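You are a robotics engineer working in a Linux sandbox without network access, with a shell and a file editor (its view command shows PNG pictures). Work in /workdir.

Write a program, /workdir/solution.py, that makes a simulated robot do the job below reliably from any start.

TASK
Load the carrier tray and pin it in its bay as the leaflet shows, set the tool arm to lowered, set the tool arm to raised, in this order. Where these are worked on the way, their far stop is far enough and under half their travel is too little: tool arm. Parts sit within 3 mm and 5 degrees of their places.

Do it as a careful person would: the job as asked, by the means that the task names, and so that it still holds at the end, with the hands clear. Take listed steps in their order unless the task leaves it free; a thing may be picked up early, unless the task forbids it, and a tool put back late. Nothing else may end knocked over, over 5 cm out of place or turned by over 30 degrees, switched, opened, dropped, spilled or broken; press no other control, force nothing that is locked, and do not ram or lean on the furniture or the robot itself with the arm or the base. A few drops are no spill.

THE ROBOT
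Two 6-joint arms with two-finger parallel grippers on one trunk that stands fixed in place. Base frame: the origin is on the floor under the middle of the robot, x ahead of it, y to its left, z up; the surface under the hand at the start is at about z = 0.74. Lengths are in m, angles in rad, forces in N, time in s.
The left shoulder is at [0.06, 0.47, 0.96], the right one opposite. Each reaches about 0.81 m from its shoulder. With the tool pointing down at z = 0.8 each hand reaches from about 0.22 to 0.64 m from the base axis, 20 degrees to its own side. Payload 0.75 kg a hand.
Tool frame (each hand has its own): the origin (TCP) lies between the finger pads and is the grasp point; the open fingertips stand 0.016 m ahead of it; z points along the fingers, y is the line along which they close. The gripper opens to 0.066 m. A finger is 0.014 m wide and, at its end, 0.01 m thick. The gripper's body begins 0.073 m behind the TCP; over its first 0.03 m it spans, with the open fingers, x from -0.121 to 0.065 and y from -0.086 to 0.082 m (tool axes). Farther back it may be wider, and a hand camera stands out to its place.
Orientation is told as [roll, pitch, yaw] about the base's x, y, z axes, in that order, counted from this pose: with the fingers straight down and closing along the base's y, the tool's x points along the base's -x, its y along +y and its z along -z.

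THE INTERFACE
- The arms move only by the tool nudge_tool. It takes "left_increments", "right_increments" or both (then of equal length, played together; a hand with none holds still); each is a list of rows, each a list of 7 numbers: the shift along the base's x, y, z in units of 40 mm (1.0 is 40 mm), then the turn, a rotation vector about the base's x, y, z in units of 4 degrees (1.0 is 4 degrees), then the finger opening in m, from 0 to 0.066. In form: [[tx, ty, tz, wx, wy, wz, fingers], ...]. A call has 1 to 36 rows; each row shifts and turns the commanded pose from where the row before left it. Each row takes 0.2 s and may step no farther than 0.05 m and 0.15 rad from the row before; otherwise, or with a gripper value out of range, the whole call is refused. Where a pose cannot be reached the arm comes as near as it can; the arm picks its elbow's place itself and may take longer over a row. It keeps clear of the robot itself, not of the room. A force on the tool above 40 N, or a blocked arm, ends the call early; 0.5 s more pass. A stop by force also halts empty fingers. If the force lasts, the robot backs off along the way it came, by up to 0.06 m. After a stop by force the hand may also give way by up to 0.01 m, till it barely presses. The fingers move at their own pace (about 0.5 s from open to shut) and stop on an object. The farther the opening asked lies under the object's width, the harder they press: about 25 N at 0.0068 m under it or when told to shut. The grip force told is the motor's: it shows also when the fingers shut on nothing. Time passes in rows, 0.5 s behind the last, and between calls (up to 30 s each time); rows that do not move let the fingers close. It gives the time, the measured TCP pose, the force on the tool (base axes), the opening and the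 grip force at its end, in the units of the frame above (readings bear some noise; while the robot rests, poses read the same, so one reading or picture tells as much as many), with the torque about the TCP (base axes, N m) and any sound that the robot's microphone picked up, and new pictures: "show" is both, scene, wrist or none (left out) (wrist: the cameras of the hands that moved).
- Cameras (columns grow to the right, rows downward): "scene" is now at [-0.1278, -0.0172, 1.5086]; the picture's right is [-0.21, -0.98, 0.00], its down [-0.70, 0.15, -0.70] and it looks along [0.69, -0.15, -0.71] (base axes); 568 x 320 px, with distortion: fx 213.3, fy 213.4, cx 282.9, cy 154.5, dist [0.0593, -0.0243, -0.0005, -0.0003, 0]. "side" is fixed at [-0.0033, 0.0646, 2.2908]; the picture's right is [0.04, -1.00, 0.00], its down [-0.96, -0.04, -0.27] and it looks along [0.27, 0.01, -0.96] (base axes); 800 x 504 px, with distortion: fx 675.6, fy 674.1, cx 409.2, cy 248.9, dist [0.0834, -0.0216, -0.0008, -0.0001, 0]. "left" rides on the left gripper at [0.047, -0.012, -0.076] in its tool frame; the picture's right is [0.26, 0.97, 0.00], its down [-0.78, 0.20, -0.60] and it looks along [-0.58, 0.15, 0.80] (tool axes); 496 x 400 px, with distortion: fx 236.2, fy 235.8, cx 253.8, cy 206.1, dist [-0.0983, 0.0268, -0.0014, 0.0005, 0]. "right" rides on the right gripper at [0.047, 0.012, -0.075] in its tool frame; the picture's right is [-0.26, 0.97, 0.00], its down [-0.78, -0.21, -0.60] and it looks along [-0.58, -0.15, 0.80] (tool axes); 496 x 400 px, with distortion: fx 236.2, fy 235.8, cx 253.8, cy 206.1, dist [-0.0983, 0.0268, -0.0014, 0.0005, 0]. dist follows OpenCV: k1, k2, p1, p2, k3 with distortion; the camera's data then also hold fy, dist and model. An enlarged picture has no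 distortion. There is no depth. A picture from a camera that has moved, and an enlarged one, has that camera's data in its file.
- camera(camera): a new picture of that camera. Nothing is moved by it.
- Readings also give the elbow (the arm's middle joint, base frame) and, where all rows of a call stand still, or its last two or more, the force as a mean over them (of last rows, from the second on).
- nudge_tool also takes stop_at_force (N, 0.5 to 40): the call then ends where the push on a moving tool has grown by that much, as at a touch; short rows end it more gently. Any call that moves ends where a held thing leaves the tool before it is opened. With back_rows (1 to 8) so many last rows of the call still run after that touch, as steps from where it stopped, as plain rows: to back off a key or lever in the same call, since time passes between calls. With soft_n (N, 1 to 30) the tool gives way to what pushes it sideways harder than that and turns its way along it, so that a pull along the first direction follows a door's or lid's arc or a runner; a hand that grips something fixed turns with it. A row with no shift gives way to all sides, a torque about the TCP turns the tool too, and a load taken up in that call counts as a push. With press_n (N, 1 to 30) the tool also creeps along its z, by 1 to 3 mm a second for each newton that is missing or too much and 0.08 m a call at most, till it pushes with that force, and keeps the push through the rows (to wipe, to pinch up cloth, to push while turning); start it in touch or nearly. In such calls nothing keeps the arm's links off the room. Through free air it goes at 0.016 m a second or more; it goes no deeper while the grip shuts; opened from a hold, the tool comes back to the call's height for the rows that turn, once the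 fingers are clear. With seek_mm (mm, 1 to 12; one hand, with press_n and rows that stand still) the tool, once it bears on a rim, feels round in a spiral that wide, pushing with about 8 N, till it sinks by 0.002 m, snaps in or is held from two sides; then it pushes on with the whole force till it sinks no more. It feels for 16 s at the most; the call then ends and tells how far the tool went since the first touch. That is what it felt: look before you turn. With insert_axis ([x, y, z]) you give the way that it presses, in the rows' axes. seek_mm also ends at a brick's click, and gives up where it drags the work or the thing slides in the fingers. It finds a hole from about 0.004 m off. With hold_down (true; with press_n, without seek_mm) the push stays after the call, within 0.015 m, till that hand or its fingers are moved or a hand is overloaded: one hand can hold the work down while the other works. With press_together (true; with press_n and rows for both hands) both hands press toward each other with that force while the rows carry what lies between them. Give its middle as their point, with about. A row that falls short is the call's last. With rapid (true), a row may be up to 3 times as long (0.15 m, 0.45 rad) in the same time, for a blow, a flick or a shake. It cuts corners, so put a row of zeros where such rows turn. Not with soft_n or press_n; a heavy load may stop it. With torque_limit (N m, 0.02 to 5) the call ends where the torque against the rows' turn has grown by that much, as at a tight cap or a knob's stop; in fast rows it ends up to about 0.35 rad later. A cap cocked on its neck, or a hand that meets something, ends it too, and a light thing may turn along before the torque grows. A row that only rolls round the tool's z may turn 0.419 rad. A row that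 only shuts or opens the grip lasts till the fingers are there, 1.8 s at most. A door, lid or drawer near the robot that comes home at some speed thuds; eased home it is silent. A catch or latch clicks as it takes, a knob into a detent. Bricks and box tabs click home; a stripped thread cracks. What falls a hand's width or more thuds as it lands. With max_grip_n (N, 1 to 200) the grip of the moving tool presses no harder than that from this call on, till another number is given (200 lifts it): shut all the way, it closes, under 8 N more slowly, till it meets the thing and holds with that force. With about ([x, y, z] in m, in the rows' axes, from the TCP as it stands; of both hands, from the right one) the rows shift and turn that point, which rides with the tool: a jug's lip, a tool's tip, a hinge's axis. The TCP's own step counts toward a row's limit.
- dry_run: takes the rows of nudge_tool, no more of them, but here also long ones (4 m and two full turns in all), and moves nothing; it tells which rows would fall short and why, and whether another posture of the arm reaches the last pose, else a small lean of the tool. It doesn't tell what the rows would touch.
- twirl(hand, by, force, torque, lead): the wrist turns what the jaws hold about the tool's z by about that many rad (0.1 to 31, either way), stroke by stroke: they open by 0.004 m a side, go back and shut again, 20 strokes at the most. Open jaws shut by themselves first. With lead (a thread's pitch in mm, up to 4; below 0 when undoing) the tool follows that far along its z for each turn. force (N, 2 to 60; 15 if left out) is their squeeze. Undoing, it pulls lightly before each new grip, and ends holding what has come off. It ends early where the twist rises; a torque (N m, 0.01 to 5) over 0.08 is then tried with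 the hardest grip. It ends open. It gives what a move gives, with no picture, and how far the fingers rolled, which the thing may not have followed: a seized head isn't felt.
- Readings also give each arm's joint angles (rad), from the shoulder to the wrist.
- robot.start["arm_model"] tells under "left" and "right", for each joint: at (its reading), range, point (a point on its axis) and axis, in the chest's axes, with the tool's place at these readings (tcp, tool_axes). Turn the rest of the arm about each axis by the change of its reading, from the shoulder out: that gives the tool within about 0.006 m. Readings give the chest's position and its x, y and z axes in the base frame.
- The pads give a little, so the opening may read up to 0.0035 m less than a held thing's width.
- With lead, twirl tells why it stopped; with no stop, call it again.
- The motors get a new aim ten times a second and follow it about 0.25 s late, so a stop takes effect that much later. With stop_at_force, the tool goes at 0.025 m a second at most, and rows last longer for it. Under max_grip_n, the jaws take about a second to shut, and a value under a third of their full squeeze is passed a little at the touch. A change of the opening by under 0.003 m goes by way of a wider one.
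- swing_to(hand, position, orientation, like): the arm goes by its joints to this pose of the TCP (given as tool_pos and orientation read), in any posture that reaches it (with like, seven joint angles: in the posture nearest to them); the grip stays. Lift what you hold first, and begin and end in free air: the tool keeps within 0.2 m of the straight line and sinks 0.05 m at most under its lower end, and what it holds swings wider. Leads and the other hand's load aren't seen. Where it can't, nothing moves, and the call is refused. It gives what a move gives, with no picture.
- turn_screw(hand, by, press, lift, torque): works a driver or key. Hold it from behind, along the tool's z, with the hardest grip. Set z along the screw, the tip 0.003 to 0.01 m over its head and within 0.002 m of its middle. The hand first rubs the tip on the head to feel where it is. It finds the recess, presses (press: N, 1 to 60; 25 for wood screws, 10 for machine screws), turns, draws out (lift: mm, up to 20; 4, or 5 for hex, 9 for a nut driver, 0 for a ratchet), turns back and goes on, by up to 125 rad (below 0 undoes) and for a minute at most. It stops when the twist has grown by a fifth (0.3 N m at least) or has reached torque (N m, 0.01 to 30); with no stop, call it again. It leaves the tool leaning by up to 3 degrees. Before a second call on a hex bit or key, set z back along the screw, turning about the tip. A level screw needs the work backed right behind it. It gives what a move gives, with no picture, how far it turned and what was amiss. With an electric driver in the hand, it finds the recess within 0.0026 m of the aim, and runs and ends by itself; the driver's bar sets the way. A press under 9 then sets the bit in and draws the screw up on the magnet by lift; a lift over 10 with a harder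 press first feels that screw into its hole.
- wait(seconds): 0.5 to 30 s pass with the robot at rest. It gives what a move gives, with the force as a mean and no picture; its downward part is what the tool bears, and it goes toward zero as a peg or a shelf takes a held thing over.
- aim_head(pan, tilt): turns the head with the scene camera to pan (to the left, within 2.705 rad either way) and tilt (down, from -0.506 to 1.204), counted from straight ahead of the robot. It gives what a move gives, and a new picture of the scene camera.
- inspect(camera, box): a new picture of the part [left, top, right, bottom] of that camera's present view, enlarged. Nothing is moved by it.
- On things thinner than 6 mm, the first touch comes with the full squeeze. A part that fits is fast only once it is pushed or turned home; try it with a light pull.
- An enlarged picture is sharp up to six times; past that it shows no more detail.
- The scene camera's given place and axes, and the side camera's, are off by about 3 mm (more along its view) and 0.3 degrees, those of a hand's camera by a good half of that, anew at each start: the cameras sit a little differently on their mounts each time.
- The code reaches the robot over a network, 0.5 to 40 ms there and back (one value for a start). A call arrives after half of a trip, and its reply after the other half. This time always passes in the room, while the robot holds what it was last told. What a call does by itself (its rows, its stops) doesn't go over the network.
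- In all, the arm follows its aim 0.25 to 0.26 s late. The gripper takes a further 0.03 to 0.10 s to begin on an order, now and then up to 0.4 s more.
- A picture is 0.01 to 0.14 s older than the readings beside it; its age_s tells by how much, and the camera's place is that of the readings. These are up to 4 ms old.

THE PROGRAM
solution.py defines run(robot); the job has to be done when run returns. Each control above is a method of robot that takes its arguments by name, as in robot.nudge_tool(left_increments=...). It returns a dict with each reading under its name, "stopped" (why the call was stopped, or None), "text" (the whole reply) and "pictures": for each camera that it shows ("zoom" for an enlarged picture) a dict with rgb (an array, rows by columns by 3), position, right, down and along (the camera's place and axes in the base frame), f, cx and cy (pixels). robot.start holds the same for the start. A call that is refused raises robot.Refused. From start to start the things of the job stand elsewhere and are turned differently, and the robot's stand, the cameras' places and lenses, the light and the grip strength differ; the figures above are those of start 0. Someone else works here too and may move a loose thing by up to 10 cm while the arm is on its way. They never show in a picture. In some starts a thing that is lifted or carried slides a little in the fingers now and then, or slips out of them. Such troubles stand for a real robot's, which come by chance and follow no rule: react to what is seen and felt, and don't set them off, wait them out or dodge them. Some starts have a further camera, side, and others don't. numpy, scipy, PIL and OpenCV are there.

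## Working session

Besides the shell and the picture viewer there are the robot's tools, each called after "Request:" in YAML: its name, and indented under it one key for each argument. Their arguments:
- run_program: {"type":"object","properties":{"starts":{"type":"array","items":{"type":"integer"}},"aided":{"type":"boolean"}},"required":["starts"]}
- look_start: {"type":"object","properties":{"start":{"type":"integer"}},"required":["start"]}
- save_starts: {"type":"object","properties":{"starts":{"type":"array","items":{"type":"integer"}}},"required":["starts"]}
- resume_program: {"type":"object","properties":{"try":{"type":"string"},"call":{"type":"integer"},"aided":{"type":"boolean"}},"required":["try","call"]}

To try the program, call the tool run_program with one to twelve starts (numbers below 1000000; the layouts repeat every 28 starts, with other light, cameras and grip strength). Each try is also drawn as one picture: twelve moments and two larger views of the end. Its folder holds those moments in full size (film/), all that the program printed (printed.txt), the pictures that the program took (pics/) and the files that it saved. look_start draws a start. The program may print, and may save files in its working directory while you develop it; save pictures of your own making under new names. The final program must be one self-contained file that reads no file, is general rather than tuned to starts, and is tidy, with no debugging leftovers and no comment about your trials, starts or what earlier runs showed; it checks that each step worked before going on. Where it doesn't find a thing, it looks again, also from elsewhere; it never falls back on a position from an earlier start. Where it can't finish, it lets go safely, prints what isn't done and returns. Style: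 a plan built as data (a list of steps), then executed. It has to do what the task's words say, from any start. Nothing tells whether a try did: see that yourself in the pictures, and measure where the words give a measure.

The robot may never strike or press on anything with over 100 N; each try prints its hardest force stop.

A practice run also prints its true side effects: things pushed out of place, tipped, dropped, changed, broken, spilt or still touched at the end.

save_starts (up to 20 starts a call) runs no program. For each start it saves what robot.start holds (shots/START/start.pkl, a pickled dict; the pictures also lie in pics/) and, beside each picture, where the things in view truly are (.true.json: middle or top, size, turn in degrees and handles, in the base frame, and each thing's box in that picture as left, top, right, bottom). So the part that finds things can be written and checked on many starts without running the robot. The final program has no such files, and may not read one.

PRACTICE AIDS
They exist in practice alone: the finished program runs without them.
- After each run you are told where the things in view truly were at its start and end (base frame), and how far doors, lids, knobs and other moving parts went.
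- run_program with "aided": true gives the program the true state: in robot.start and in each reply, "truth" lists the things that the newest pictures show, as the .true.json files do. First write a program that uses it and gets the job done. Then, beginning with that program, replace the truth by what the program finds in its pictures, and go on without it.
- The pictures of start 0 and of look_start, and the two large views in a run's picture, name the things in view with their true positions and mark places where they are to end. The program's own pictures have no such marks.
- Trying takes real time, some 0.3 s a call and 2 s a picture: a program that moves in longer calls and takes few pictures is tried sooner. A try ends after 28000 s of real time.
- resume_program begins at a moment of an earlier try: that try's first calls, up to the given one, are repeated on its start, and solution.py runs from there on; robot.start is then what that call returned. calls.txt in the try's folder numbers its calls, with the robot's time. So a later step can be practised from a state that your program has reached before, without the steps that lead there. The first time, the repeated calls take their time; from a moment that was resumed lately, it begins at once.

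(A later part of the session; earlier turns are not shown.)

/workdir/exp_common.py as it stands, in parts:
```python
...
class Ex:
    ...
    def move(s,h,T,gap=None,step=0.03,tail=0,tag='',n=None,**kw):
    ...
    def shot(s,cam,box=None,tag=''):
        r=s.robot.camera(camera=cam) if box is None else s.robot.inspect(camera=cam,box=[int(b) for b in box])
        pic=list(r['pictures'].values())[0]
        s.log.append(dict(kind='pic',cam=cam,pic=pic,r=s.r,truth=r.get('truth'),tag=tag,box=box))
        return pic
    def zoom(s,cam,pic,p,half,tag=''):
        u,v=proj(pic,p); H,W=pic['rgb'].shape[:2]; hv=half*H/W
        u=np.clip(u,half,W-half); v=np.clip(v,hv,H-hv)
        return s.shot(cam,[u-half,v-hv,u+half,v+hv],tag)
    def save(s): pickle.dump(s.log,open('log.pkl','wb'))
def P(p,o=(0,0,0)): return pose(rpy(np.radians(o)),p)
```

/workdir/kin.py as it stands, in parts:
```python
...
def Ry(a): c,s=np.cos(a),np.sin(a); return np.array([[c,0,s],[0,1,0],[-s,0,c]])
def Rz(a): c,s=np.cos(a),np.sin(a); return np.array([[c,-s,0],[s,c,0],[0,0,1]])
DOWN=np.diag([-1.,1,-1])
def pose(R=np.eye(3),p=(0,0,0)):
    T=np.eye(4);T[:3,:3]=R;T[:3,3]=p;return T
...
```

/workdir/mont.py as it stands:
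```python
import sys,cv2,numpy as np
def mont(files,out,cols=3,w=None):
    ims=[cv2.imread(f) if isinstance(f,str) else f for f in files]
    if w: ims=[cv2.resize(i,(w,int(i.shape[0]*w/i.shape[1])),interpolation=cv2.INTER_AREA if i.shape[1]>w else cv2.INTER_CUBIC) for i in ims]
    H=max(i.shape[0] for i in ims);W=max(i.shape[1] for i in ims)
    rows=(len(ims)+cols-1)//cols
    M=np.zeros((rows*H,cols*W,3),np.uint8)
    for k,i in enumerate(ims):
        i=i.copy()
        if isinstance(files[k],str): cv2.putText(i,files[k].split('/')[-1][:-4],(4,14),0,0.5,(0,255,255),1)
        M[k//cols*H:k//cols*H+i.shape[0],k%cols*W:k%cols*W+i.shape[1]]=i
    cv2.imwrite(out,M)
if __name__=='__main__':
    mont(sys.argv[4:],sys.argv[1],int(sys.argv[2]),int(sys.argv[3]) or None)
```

View /workdir/pics/m.png

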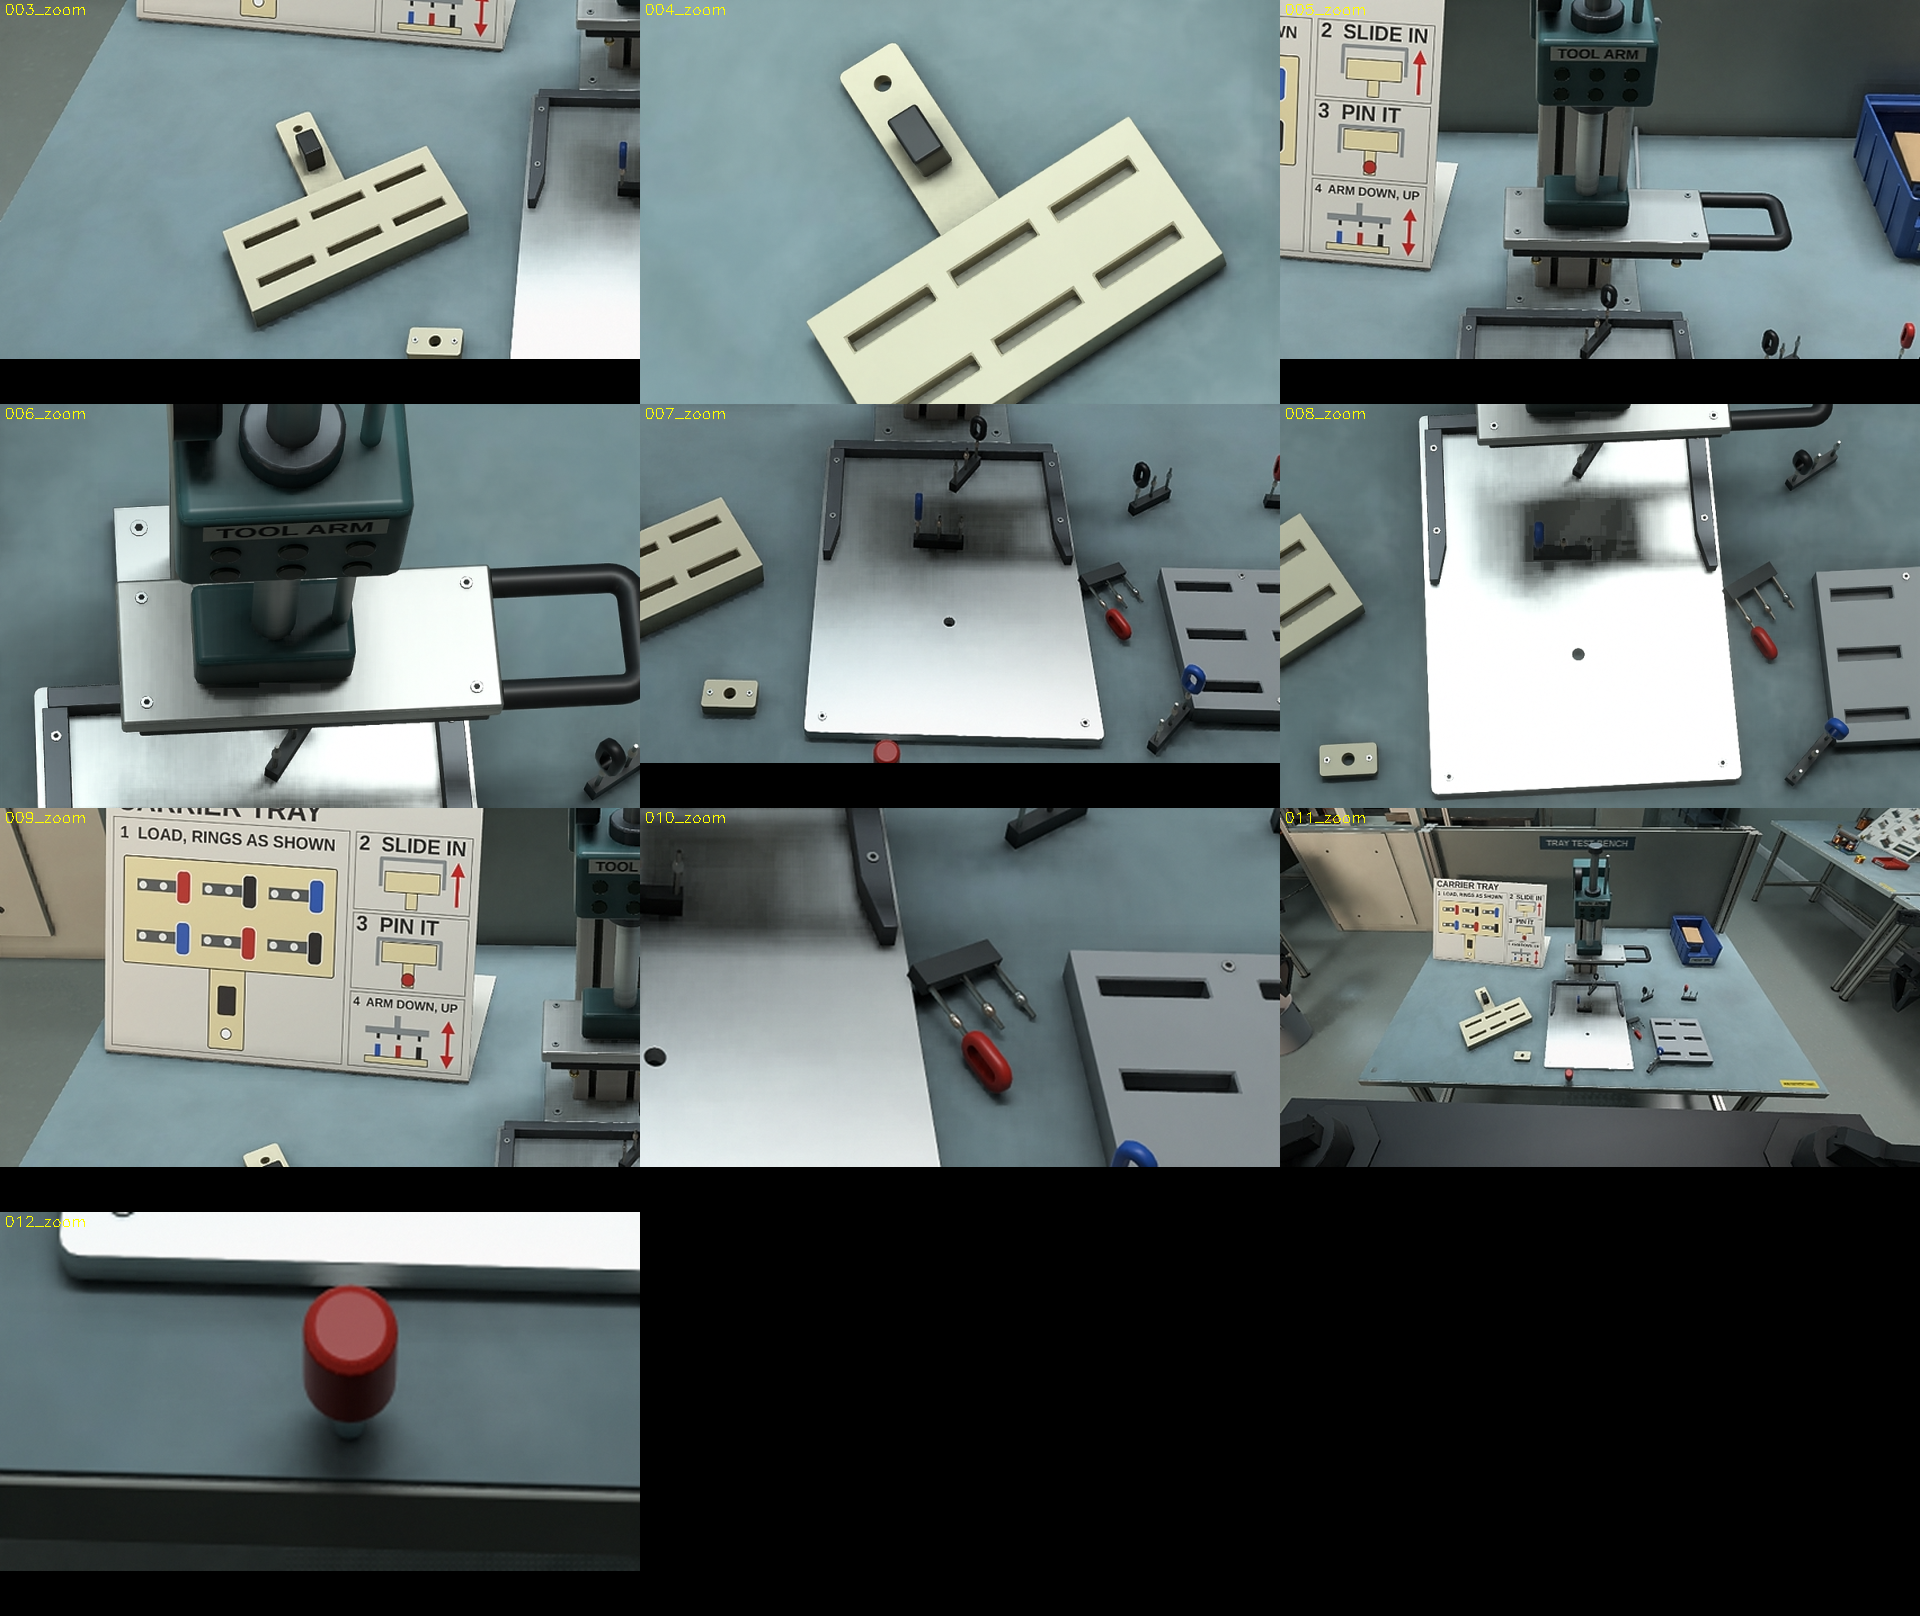

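```bash
cd /workdir; d=runs/005_start2; ls $d/pics; python3 mont.py pics/m.png 2 700 $(ls $d/pics/*.png | grep -v 000_ | grep -v -e side -e scene)
```

```text
000_left.json
000_left.png
000_right.json
000_right.png
000_scene.json
000_scene.png
000_side.json
000_side.png
184_left.json
184_left.png
185_zoom.json
185_zoom.png
186_side.json
186_side.png
187_zoom.json
187_zoom.png
188_scene.json
188_scene.png
189_zoom.json
189_zoom.png
```

View /workdir/pics/m.png

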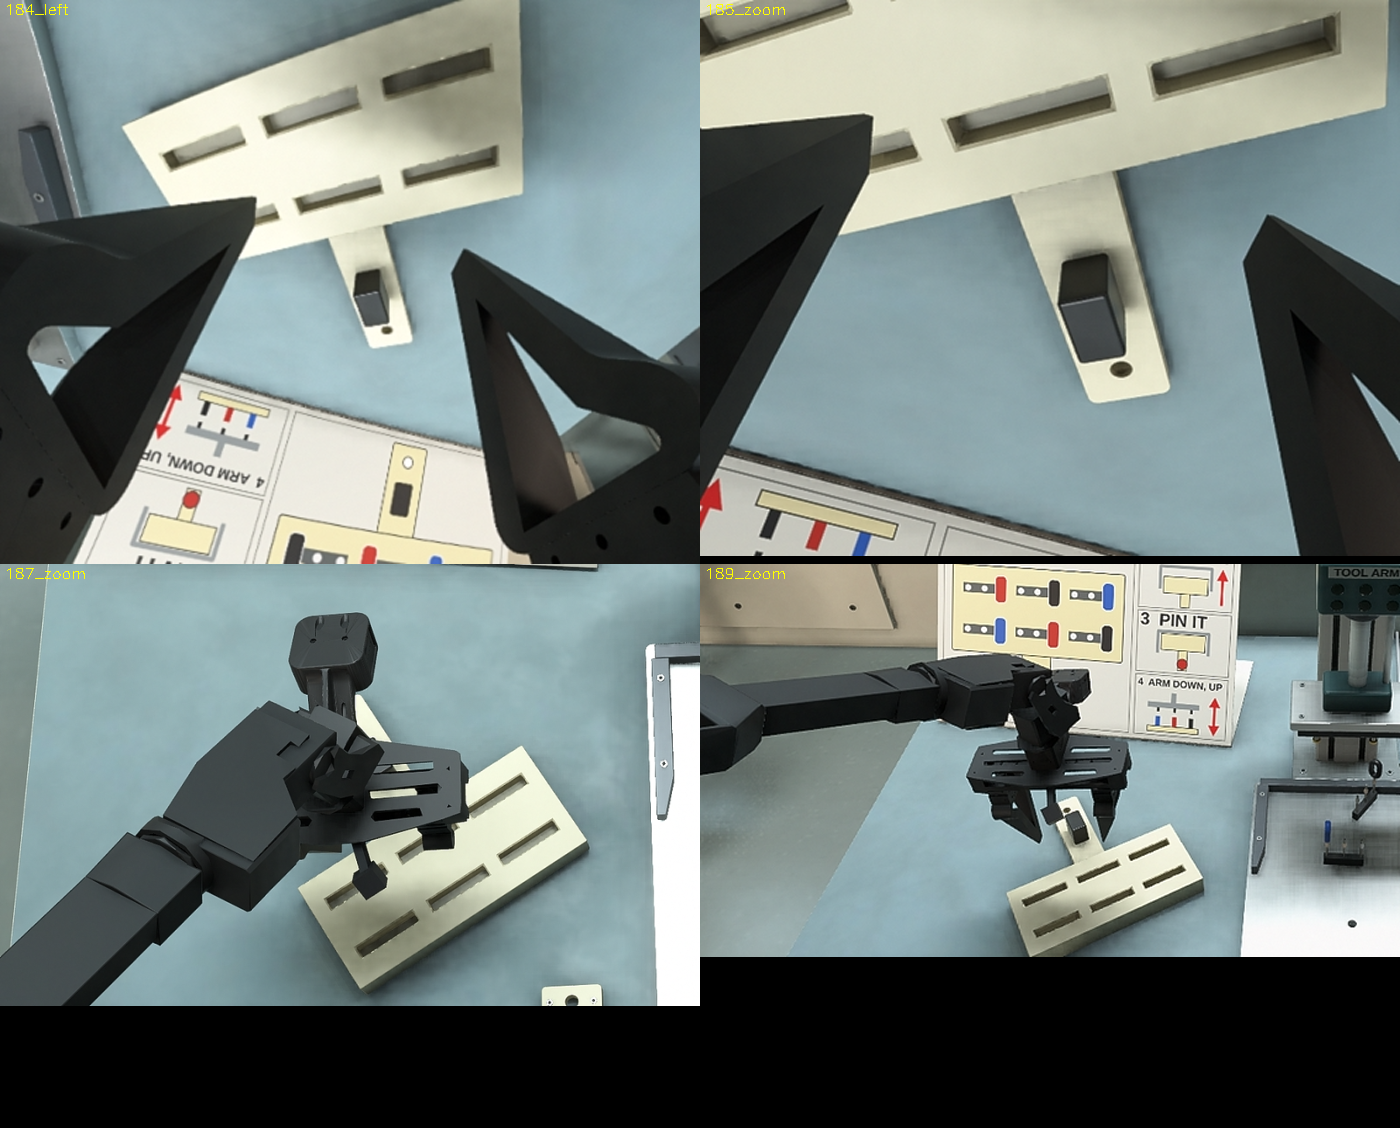

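```bash
cd /workdir; cat > e2.py <<'E'
import time
def run(robot):
    e=Ex(robot)
    e.move('right',P([0.22,-0.62,1.12]))
    e.move('left',P([0.22,0.62,1.12]))
    r=robot.aim_head(pan=0.0,tilt=0.9); sc=r['pictures']['scene']
    e.log.append(dict(kind='pic',cam='scene',pic=sc,r=r,truth=r.get('truth'),tag='over',box=None))
    for p in [(0.33,0.36),(0.33,0.0),(0.33,-0.36),(0.56,0.38),(0.56,0.0),(0.56,-0.38)]:
        e.zoom('scene',sc,[p[0],p[1],0.77],58,'tile')
    e.zoom('scene',sc,[0.62,0,0.96],90,'machine')
    e.zoom('scene',sc,[0.8,0.33,0.88],70,'leaflet')
    e.save()
E
cat kin.py exp_common.py e2.py | sed 's/^        print(tag,h.*//' > solution.py
```

```text
(no output)
```

Request:
run_program:
  starts: [0,1,2,7,8,9]
  aided: true

```text
start 0: the program ran to its end; ended at 9 s after 11 calls; force stops 0; side effects: none; picture: runs/006_start0/film.png
truly, at the start (base frame, m): carrier tray middle [0.461, 0.252, 0.758], turned 53.0 degrees; sample coil middle [0.231, -0.066, 0.773], turned -58.0 degrees; sample coil middle [0.468, -0.073, 0.783], turned -144.0 degrees; sample coil middle [0.447, -0.013, 0.783], turned -119.0 degrees; sample coil middle [0.353, 0.065, 0.783], turned -164.0 degrees; sample coil middle [0.35, -0.423, 0.773], turned -104.0 degrees; sample coil middle [0.36, -0.013, 0.783], turned 82.0 degrees; index pin middle [0.282, 0.123, 0.76], turned -147.0 degrees; tool arm middle [0.505, -0.021, 0.981], slid to 0.0 (shut 0.0, open 0.08); fourth feeler middle [0.483, 0.041, 0.913], slid to -0.0 (shut 0.0, open 0.007)
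truly, at the end (base frame, m): carrier tray middle [0.461, 0.252, 0.758], turned 53.0 degrees; sample coil middle [0.231, -0.066, 0.773], turned -58.0 degrees; sample coil middle [0.468, -0.073, 0.783], turned -144.0 degrees; sample coil middle [0.447, -0.013, 0.783], turned -119.0 degrees; sample coil middle [0.353, 0.065, 0.783], turned -164.0 degrees; sample coil middle [0.35, -0.423, 0.773], turned -104.0 degrees; sample coil middle [0.36, -0.013, 0.783], turned 82.0 degrees; index pin middle [0.282, 0.123, 0.76], turned -147.0 degrees; tool arm middle [0.505, -0.021, 0.981], slid to 0.0 (shut 0.0, open 0.08)
truly, parts that move: tool arm slides from 0 (shut) to 80 (open) mm: 0 at the start, 0 to 0 on the way, 0 at the end; fourth feeler slides from 0 (shut) to 7 (open) mm: -0 at the start, -0 to -0 on the way, -0 at the end

start 1: the program ran to its end; ended at 6 s after 11 calls; force stops 0; side effects: none; picture: runs/006_start1/film.png
truly, at the start (base frame, m): carrier tray middle [0.462, 0.179, 0.758], turned -166.0 degrees; sample coil middle [0.323, -0.13, 0.783], turned -129.0 degrees; sample coil middle [0.259, -0.201, 0.783], turned 50.0 degrees; sample coil middle [0.283, -0.266, 0.773], turned 6.0 degrees; sample coil middle [0.486, -0.425, 0.773], turned 37.0 degrees; sample coil middle [0.46, -0.268, 0.773], turned -14.0 degrees; sample coil middle [0.539, -0.297, 0.773], turned -93.0 degrees; index pin middle [0.268, 0.025, 0.76], turned 126.0 degrees; tool arm middle [0.505, -0.121, 0.981], slid to 0.0 (shut 0.0, open 0.08)
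truly, at the end (base frame, m): carrier tray middle [0.462, 0.179, 0.758], turned -166.0 degrees; sample coil middle [0.323, -0.13, 0.783], turned -129.0 degrees; sample coil middle [0.259, -0.201, 0.783], turned 50.0 degrees; sample coil middle [0.283, -0.266, 0.773], turned 6.0 degrees; sample coil middle [0.486, -0.425, 0.773], turned 37.0 degrees; sample coil middle [0.46, -0.268, 0.773], turned -14.0 degrees; sample coil middle [0.539, -0.297, 0.773], turned -93.0 degrees; index pin middle [0.268, 0.025, 0.76], turned 126.0 degrees; tool arm middle [0.505, -0.121, 0.981], slid to 0.0 (shut 0.0, open 0.08)
truly, parts that move: tool arm slides from 0 (shut) to 80 (open) mm: 0 at the start, 0 to 0 on the way, 0 at the end

start 2: the program ran to its end; ended at 9 s after 11 calls; force stops 0; side effects: none; picture: runs/006_start2/film.png
truly, at the start (base frame, m): carrier tray middle [0.494, 0.253, 0.758], turned 122.0 degrees; sample coil middle [0.558, -0.385, 0.773], turned 86.0 degrees; sample coil middle [0.557, -0.25, 0.773], turned 121.0 degrees; sample coil middle [0.323, -0.22, 0.773], turned -45.0 degrees; sample coil middle [0.494, -0.043, 0.783], turned 88.0 degrees; sample coil middle [0.441, -0.203, 0.747], turned 120.0 degrees; sample coil middle [0.579, -0.071, 0.783], turned -35.0 degrees; index pin middle [0.279, 0.002, 0.76], turned 44.0 degrees; tool arm middle [0.555, -0.071, 0.981], slid to 0.0 (shut 0.0, open 0.08); fifth feeler middle [0.533, -0.07, 0.913], slid to -0.0 (shut 0.0, open 0.007)
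truly, at the end (base frame, m): carrier tray middle [0.494, 0.253, 0.758], turned 122.0 degrees; sample coil middle [0.558, -0.385, 0.773], turned 86.0 degrees; sample coil middle [0.557, -0.25, 0.773], turned 121.0 degrees; sample coil middle [0.323, -0.22, 0.773], turned -45.0 degrees; sample coil middle [0.494, -0.043, 0.783], turned 88.0 degrees; sample coil middle [0.441, -0.203, 0.747], turned 120.0 degrees; sample coil middle [0.579, -0.071, 0.783], turned -35.0 degrees; index pin middle [0.279, 0.002, 0.76], turned 44.0 degrees; tool arm middle [0.555, -0.071, 0.981], slid to 0.0 (shut 0.0, open 0.08)
truly, parts that move: tool arm slides from 0 (shut) to 80 (open) mm: 0 at the start, 0 to 0 on the way, 0 at the end; fifth feeler slides from 0 (shut) to 7 (open) mm: -0 at the start, -0 to -0 on the way, -0 at the end

start 7: the program ran to its end; ended at 9 s after 11 calls; force stops 0; side effects: none; picture: runs/006_start7/film.png
truly, at the start (base frame, m): carrier tray middle [0.505, 0.3, 0.758], turned 31.0 degrees; sample coil middle [0.469, 0.006, 0.783], turned -151.0 degrees; sample coil middle [0.239, -0.348, 0.773], turned 96.0 degrees; sample coil middle [0.457, -0.169, 0.747], turned 138.0 degrees; sample coil middle [0.342, -0.164, 0.773], turned -72.0 degrees; sample coil middle [0.587, -0.164, 0.773], turned 6.0 degrees; sample coil middle [0.386, -0.053, 0.783], turned 13.0 degrees; index pin middle [0.304, 0.233, 0.76], turned -169.0 degrees; tool arm middle [0.505, -0.021, 0.981], slid to 0.0 (shut 0.0, open 0.08); fourth feeler middle [0.483, 0.042, 0.913], slid to -0.0 (shut 0.0, open 0.007); fifth feeler middle [0.483, -0.019, 0.913], slid to -0.0 (shut 0.0, open 0.007)
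truly, at the end (base frame, m): carrier tray middle [0.505, 0.3, 0.758], turned 31.0 degrees; sample coil middle [0.469, 0.006, 0.783], turned -151.0 degrees; sample coil middle [0.239, -0.348, 0.773], turned 96.0 degrees; sample coil middle [0.457, -0.169, 0.747], turned 138.0 degrees; sample coil middle [0.342, -0.164, 0.773], turned -72.0 degrees; sample coil middle [0.587, -0.164, 0.773], turned 6.0 degrees; sample coil middle [0.386, -0.053, 0.783], turned 13.0 degrees; index pin middle [0.304, 0.233, 0.76], turned -169.0 degrees; tool arm middle [0.505, -0.021, 0.981], slid to 0.0 (shut 0.0, open 0.08)
truly, parts that move: tool arm slides from 0 (shut) to 80 (open) mm: 0 at the start, 0 to 0 on the way, 0 at the end; fourth feeler slides from 0 (shut) to 7 (open) mm: -0 at the start, -0 to -0 on the way, -0 at the end; fifth feeler slides from 0 (shut) to 7 (open) mm: -0 at the start, -0 to -0 on the way, -0 at the end

start 8: the program ran to its end; ended at 10 s after 11 calls; force stops 0; side effects: none; picture: runs/006_start8/film.png
truly, at the start (base frame, m): carrier tray middle [0.419, 0.293, 0.758], turned 5.0 degrees; sample coil middle [0.448, -0.01, 0.783], turned -143.0 degrees; sample coil middle [0.472, 0.072, 0.783], turned 51.0 degrees; sample coil middle [0.594, -0.162, 0.773], turned 86.0 degrees; sample coil middle [0.435, -0.055, 0.783], turned -179.0 degrees; sample coil middle [0.375, 0.005, 0.783], turned 39.0 degrees; sample coil middle [0.455, -0.24, 0.773], turned 127.0 degrees; index pin middle [0.405, 0.108, 0.76], turned -178.0 degrees; tool arm middle [0.505, -0.021, 0.981], slid to 0.0 (shut 0.0, open 0.08); fourth feeler middle [0.483, 0.041, 0.913], slid to -0.0 (shut 0.0, open 0.007); fifth feeler middle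 [0.483, -0.02, 0.913], slid to -0.0 (shut 0.0, open 0.007)
truly, at the end (base frame, m): carrier tray middle [0.419, 0.293, 0.758], turned 5.0 degrees; sample coil middle [0.448, -0.01, 0.783], turned -143.0 degrees; sample coil middle [0.472, 0.072, 0.783], turned 51.0 degrees; sample coil middle [0.594, -0.162, 0.773], turned 86.0 degrees; sample coil middle [0.435, -0.055, 0.783], turned -179.0 degrees; sample coil middle [0.375, 0.005, 0.783], turned 39.0 degrees; sample coil middle [0.455, -0.24, 0.773], turned 127.0 degrees; index pin middle [0.405, 0.108, 0.76], turned -178.0 degrees; tool arm middle [0.505, -0.021, 0.981], slid to 0.0 (shut 0.0, open 0.08)
truly, parts that move: tool arm slides from 0 (shut) to 80 (open) mm: 0 at the start, 0 to 0 on the way, 0 at the end; fourth feeler slides from 0 (shut) to 7 (open) mm: -0 at the start, -0 to -0 on the way, -0 at the end; fifth feeler slides from 0 (shut) to 7 (open) mm: -0 at the start, -0 to -0 on the way, -0 at the end

start 9: the program ran to its end; ended at 10 s after 11 calls; force stops 0; side effects: none; picture: runs/006_start9/film.png
truly, at the start (base frame, m): carrier tray middle [0.512, 0.467, 0.758], turned -174.0 degrees; sample coil middle [0.329, -0.356, 0.773], turned 64.0 degrees; sample coil middle [0.512, 0.003, 0.783], turned 9.0 degrees; sample coil middle [0.283, -0.227, 0.773], turned 76.0 degrees; sample coil middle [0.325, -0.112, 0.773], turned 39.0 degrees; sample coil middle [0.58, -0.166, 0.773], turned 161.0 degrees; sample coil middle [0.457, -0.102, 0.773], turned 146.0 degrees; index pin middle [0.605, 0.266, 0.75], turned -18.0 degrees; tool arm middle [0.555, 0.029, 0.981], slid to 0.0 (shut 0.0, open 0.08); fourth feeler middle [0.533, 0.091, 0.913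], slid to -0.0 (shut 0.0, open 0.007); fifth feeler middle [0.533, 0.03, 0.913], slid to -0.0 (shut 0.0, open 0.007); sixth feeler middle [0.533, -0.031, 0.913], slid to -0.0 (shut 0.0, open 0.007)
truly, at the end (base frame, m): carrier tray middle [0.512, 0.467, 0.758], turned -174.0 degrees; sample coil middle [0.329, -0.356, 0.773], turned 64.0 degrees; sample coil middle [0.512, 0.003, 0.783], turned 9.0 degrees; sample coil middle [0.283, -0.227, 0.773], turned 76.0 degrees; sample coil middle [0.325, -0.112, 0.773], turned 39.0 degrees; sample coil middle [0.58, -0.166, 0.773], turned 161.0 degrees; sample coil middle [0.457, -0.102, 0.773], turned 146.0 degrees; index pin middle [0.605, 0.266, 0.75], turned -18.0 degrees; tool arm middle [0.555, 0.029, 0.981], slid to 0.0 (shut 0.0, open 0.08)
truly, parts that move: tool arm slides from 0 (shut) to 80 (open) mm: 0 at the start, 0 to 0 on the way, 0 at the end; fourth feeler slides from 0 (shut) to 7 (open) mm: -0 at the start, -0 to -0 on the way, -0 at the end; fifth feeler slides from 0 (shut) to 7 (open) mm: -0 at the start, -0 to -0 on the way, -0 at the end; sixth feeler slides from 0 (shut) to 7 (open) mm: -0 at the start, -0 to -0 on the way, -0 at the end
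```

```bash
cd /workdir; ls -d --full-time -l runs/*; d=$(ls -d runs/*start9|tail -1); python3 mont.py pics/m.png 3 0 $(ls $d/pics/*.png | grep -v 000_ )
```

```text
drwxr-xr-x 3 agent agent 4096 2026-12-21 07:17:34.343927804 +0000 runs/003_start2
drwxr-xr-x 4 agent agent 4096 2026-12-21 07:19:11.671931158 +0000 runs/004_start2
drwxr-xr-x 4 agent agent 4096 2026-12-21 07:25:53.987945024 +0000 runs/005_start2
drwxr-xr-x 4 agent agent 4096 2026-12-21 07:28:36.879950638 +0000 runs/006_start0
drwxr-xr-x 4 agent agent 4096 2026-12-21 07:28:03.043949472 +0000 runs/006_start1
drwxr-xr-x 4 agent agent 4096 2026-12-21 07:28:07.667949631 +0000 runs/006_start2
drwxr-xr-x 4 agent agent 4096 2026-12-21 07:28:32.415950484 +0000 runs/006_start7
drwxr-xr-x 4 agent agent 4096 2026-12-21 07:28:07.163949614 +0000 runs/006_start8
drwxr-xr-x 4 agent agent 4096 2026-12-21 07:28:04.147949510 +0000 runs/006_start9
```

View /workdir/pics/m.png

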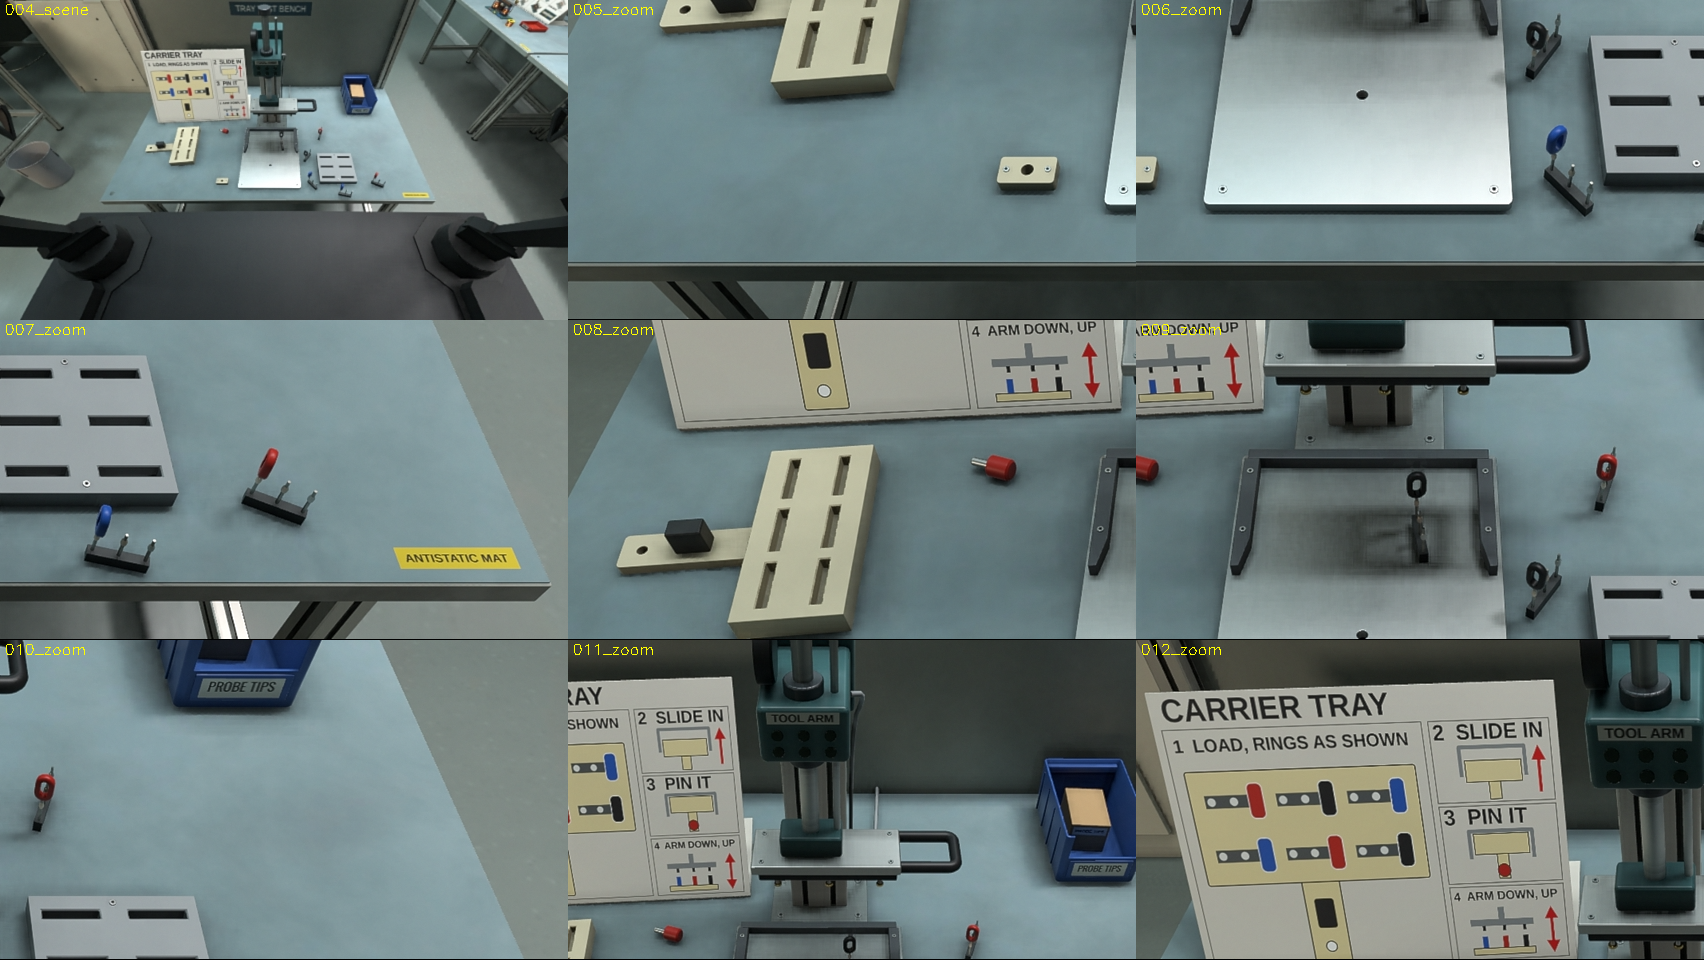

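```bash
cd /workdir; cat > e3.py <<'E'
def run(robot):
    e=Ex(robot)
    e.move('right',P([0.22,-0.62,1.12]))
    e.move('left',P([0.22,0.62,1.12]))
    r=robot.aim_head(pan=0.0,tilt=0.9); sc=r['pictures']['scene']
    sd=e.shot('side')
    T=r['truth']
    for t in T:
        if t['name'] in('index pin',): e.zoom('scene',sc,t['centre'],20,'pin'); e.zoom('side',sd,t['centre'],30,'pin')
        if t['name'] in('carrier tray',): e.zoom('scene',sc,t['centre'],47,'tray'); e.zoom('side',sd,t['centre'],100,'tray'); tray=t
        if t['name']=='tool arm':
            c=np.array(t['centre'])
            e.zoom('side',sd,c+[0.03,0,0],220,'mach'); e.zoom('side',sd,c*[1,1,0]+[-0.1,0,0.75],160,'plate'); e.zoom('scene',sc,c*[1,1,0]+[-0.12,0,0.75],70,'plate')
    coils=[t for t in T if t['name']=='sample coil' and t['tilt']==0]
    t=min(coils,key=lambda t:np.hypot(t['centre'][0]-0.38,t['centre'][1]+0.4))
    c=np.array(t['centre']); print(t)
    e.zoom('side',sd,c,30,'coil');e.zoom('scene',sc,c,20,'coil')
    yaw=t['yaw']
    for k in range(4):
        y=(yaw+k*90+180)%360-180
        if abs(y)>135: continue
        for pitch in(0,):
            R=Rz(np.radians(y))@Ry(np.radians(-25))@DOWN
            p=c+[0,0,0.058]+Rz(np.radians(y))@[-0.04,0,0]
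            e.move('right',pose(R,p+[0,0,0.06]))
            e.move('right',pose(R,p))
            pic=e.shot('right',tag='coil'); e.zoom('right',pic,c,90,'coil')
            e.move('right',pose(R,p+[0,0,0.06]))
    e.move('right',P([0.35,-0.3,1.05]))
    # gripper from three sides
    for o in [(0,-50,0),(0,-50,90)]:
        R=Ry(np.radians(o[1]))@Rz(np.radians(o[2]))@DOWN
        e.move('right',pose(R,[0.42,-0.3,1.1]))
        sc=e.shot('scene'); e.zoom('scene',sc,np.array([0.42,-0.3,1.1])-R[:,2]*0.1,110,'grip')
        sd=e.shot('side'); e.zoom('side',sd,np.array([0.42,-0.3,1.1])-R[:,2]*0.1,200,'grip')
    for g in(0.04,0.024,0.0):
        e.move('right',e.cmd['right'],gap=g,tail=3); e.shot('right',tag='fingers')
    e.save()
E
cat kin.py exp_common.py e3.py | sed 's/^        print(tag,h.*//' > solution.py
```

```text
(no output)
```

Request:
run_program:
  starts: [9,1]
  aided: true

```text
start 9: the program ran to its end; ended at 35 s after 45 calls; force stops 0; side effects: none; picture: runs/007_start9/film.png
truly, at the start (base frame, m): carrier tray middle [0.512, 0.467, 0.758], turned -174.0 degrees; sample coil middle [0.329, -0.356, 0.773], turned 64.0 degrees; sample coil middle [0.512, 0.003, 0.783], turned 9.0 degrees; sample coil middle [0.283, -0.227, 0.773], turned 76.0 degrees; sample coil middle [0.325, -0.112, 0.773], turned 39.0 degrees; sample coil middle [0.58, -0.166, 0.773], turned 161.0 degrees; sample coil middle [0.457, -0.102, 0.773], turned 146.0 degrees; index pin middle [0.605, 0.266, 0.75], turned -18.0 degrees; tool arm middle [0.555, 0.029, 0.981], slid to 0.0 (shut 0.0, open 0.08); fourth feeler middle [0.533, 0.091, 0.913], slid to -0.0 (shut 0.0, open 0.007); fifth feeler middle [0.533, 0.03, 0.913], slid to -0.0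 (shut 0.0, open 0.007); sixth feeler middle [0.533, -0.031, 0.913], slid to -0.0 (shut 0.0, open 0.007)
truly, at the end (base frame, m): carrier tray middle [0.512, 0.467, 0.758], turned -174.0 degrees; sample coil middle [0.329, -0.356, 0.773], turned 64.0 degrees; sample coil middle [0.512, 0.003, 0.783], turned 9.0 degrees; sample coil middle [0.283, -0.227, 0.773], turned 76.0 degrees; sample coil middle [0.325, -0.112, 0.773], turned 39.0 degrees; sample coil middle [0.58, -0.166, 0.773], turned 161.0 degrees; sample coil middle [0.457, -0.102, 0.773], turned 146.0 degrees; index pin middle [0.605, 0.266, 0.75], turned -18.0 degrees; tool arm middle [0.555, 0.029, 0.981], slid to 0.0 (shut 0.0, open 0.08); sixth feeler middle [0.533, -0.031, 0.913], slid to -0.0 (shut 0.0, open 0.007); fifth feeler middle [0.533, 0.03, 0.913], slid to -0.0 (shut 0.0, open 0.007)
truly, parts that move: tool arm slides from 0 (shut) to 80 (open) mm: 0 at the start, 0 to 0 on the way, 0 at the end; fourth feeler slides from 0 (shut) to 7 (open) mm: -0 at the start, -0 to -0 on the way, -0 at the end; fifth feeler slides from 0 (shut) to 7 (open) mm: -0 at the start, -0 to -0 on the way, -0 at the end; sixth feeler slides from 0 (shut) to 7 (open) mm: -0 at the start, -0 to -0 on the way, -0 at the end
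{'name': 'sample coil', 'centre': [0.329, -0.356, 0.773], 'size': [0.046, 0.017, 0.067], 'yaw': 64.0, 'tilt': 0, 'foot_top_z': [0.74, 0.807]}

start 1: the program ran to its end; ended at 31 s after 45 calls; force stops 0; side effects: none; picture: runs/007_start1/film.png
truly, at the start (base frame, m): carrier tray middle [0.462, 0.179, 0.758], turned -166.0 degrees; sample coil middle [0.323, -0.13, 0.783], turned -129.0 degrees; sample coil middle [0.259, -0.201, 0.783], turned 50.0 degrees; sample coil middle [0.283, -0.266, 0.773], turned 6.0 degrees; sample coil middle [0.486, -0.425, 0.773], turned 37.0 degrees; sample coil middle [0.46, -0.268, 0.773], turned -14.0 degrees; sample coil middle [0.539, -0.297, 0.773], turned -93.0 degrees; index pin middle [0.268, 0.025, 0.76], turned 126.0 degrees; tool arm middle [0.505, -0.121, 0.981], slid to 0.0 (shut 0.0, open 0.08)
truly, at the end (base frame, m): carrier tray middle [0.462, 0.179, 0.758], turned -166.0 degrees; sample coil middle [0.323, -0.13, 0.783], turned -129.0 degrees; sample coil middle [0.259, -0.201, 0.783], turned 50.0 degrees; sample coil middle [0.283, -0.266, 0.773], turned 6.0 degrees; sample coil middle [0.486, -0.425, 0.773], turned 37.0 degrees; sample coil middle [0.46, -0.268, 0.773], turned -14.0 degrees; sample coil middle [0.539, -0.297, 0.773], turned -93.0 degrees; index pin middle [0.268, 0.025, 0.76], turned 126.0 degrees; tool arm middle [0.505, -0.121, 0.981], slid to 0.0 (shut 0.0, open 0.08); parts bin middle [0.77, -0.52, 0.785], turned -90.0 degrees; probe tip packet middle [0.79, -0.52, 0.77], turned -94.0 degrees
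truly, parts that move: tool arm slides from 0 (shut) to 80 (open) mm: 0 at the start, 0 to 0 on the way, 0 at the end; sixth feeler slides from 0 (shut) to 7 (open) mm: -0 at the start, -0 to -0 on the way, -0 at the end; fifth feeler slides from 0 (shut) to 7 (open) mm: -0 at the start, -0 to -0 on the way, -0 at the end; fourth feeler slides from 0 (shut) to 7 (open) mm: -0 at the start, -0 to -0 on the way, -0 at the end
{'name': 'sample coil', 'centre': [0.486, -0.425, 0.773], 'size': [0.046, 0.017, 0.067], 'yaw': 37.0, 'tilt': 0, 'foot_top_z': [0.74, 0.807]}
```

```bash
cd /workdir; cat > sh.py <<'E'
import sys,pickle,cv2
from mont import mont
L=pickle.load(open(sys.argv[1]+'/log.pkl','rb'))
ims=[]
for k,l in enumerate(L):
    if l['kind']=='pic' and l['tag'] in sys.argv[4:]:
        im=l['pic']['rgb'][...,::-1].copy(); cv2.putText(im,f"{k} {l['cam']}",(4,14),0,.5,(0,255,255),1); ims.append(im)
mont(ims,'pics/m.png',int(sys.argv[2]),int(sys.argv[3]) or None)
E
python3 sh.py runs/007_start9 4 480 coil pin fingers
```

```text
(no output)
```

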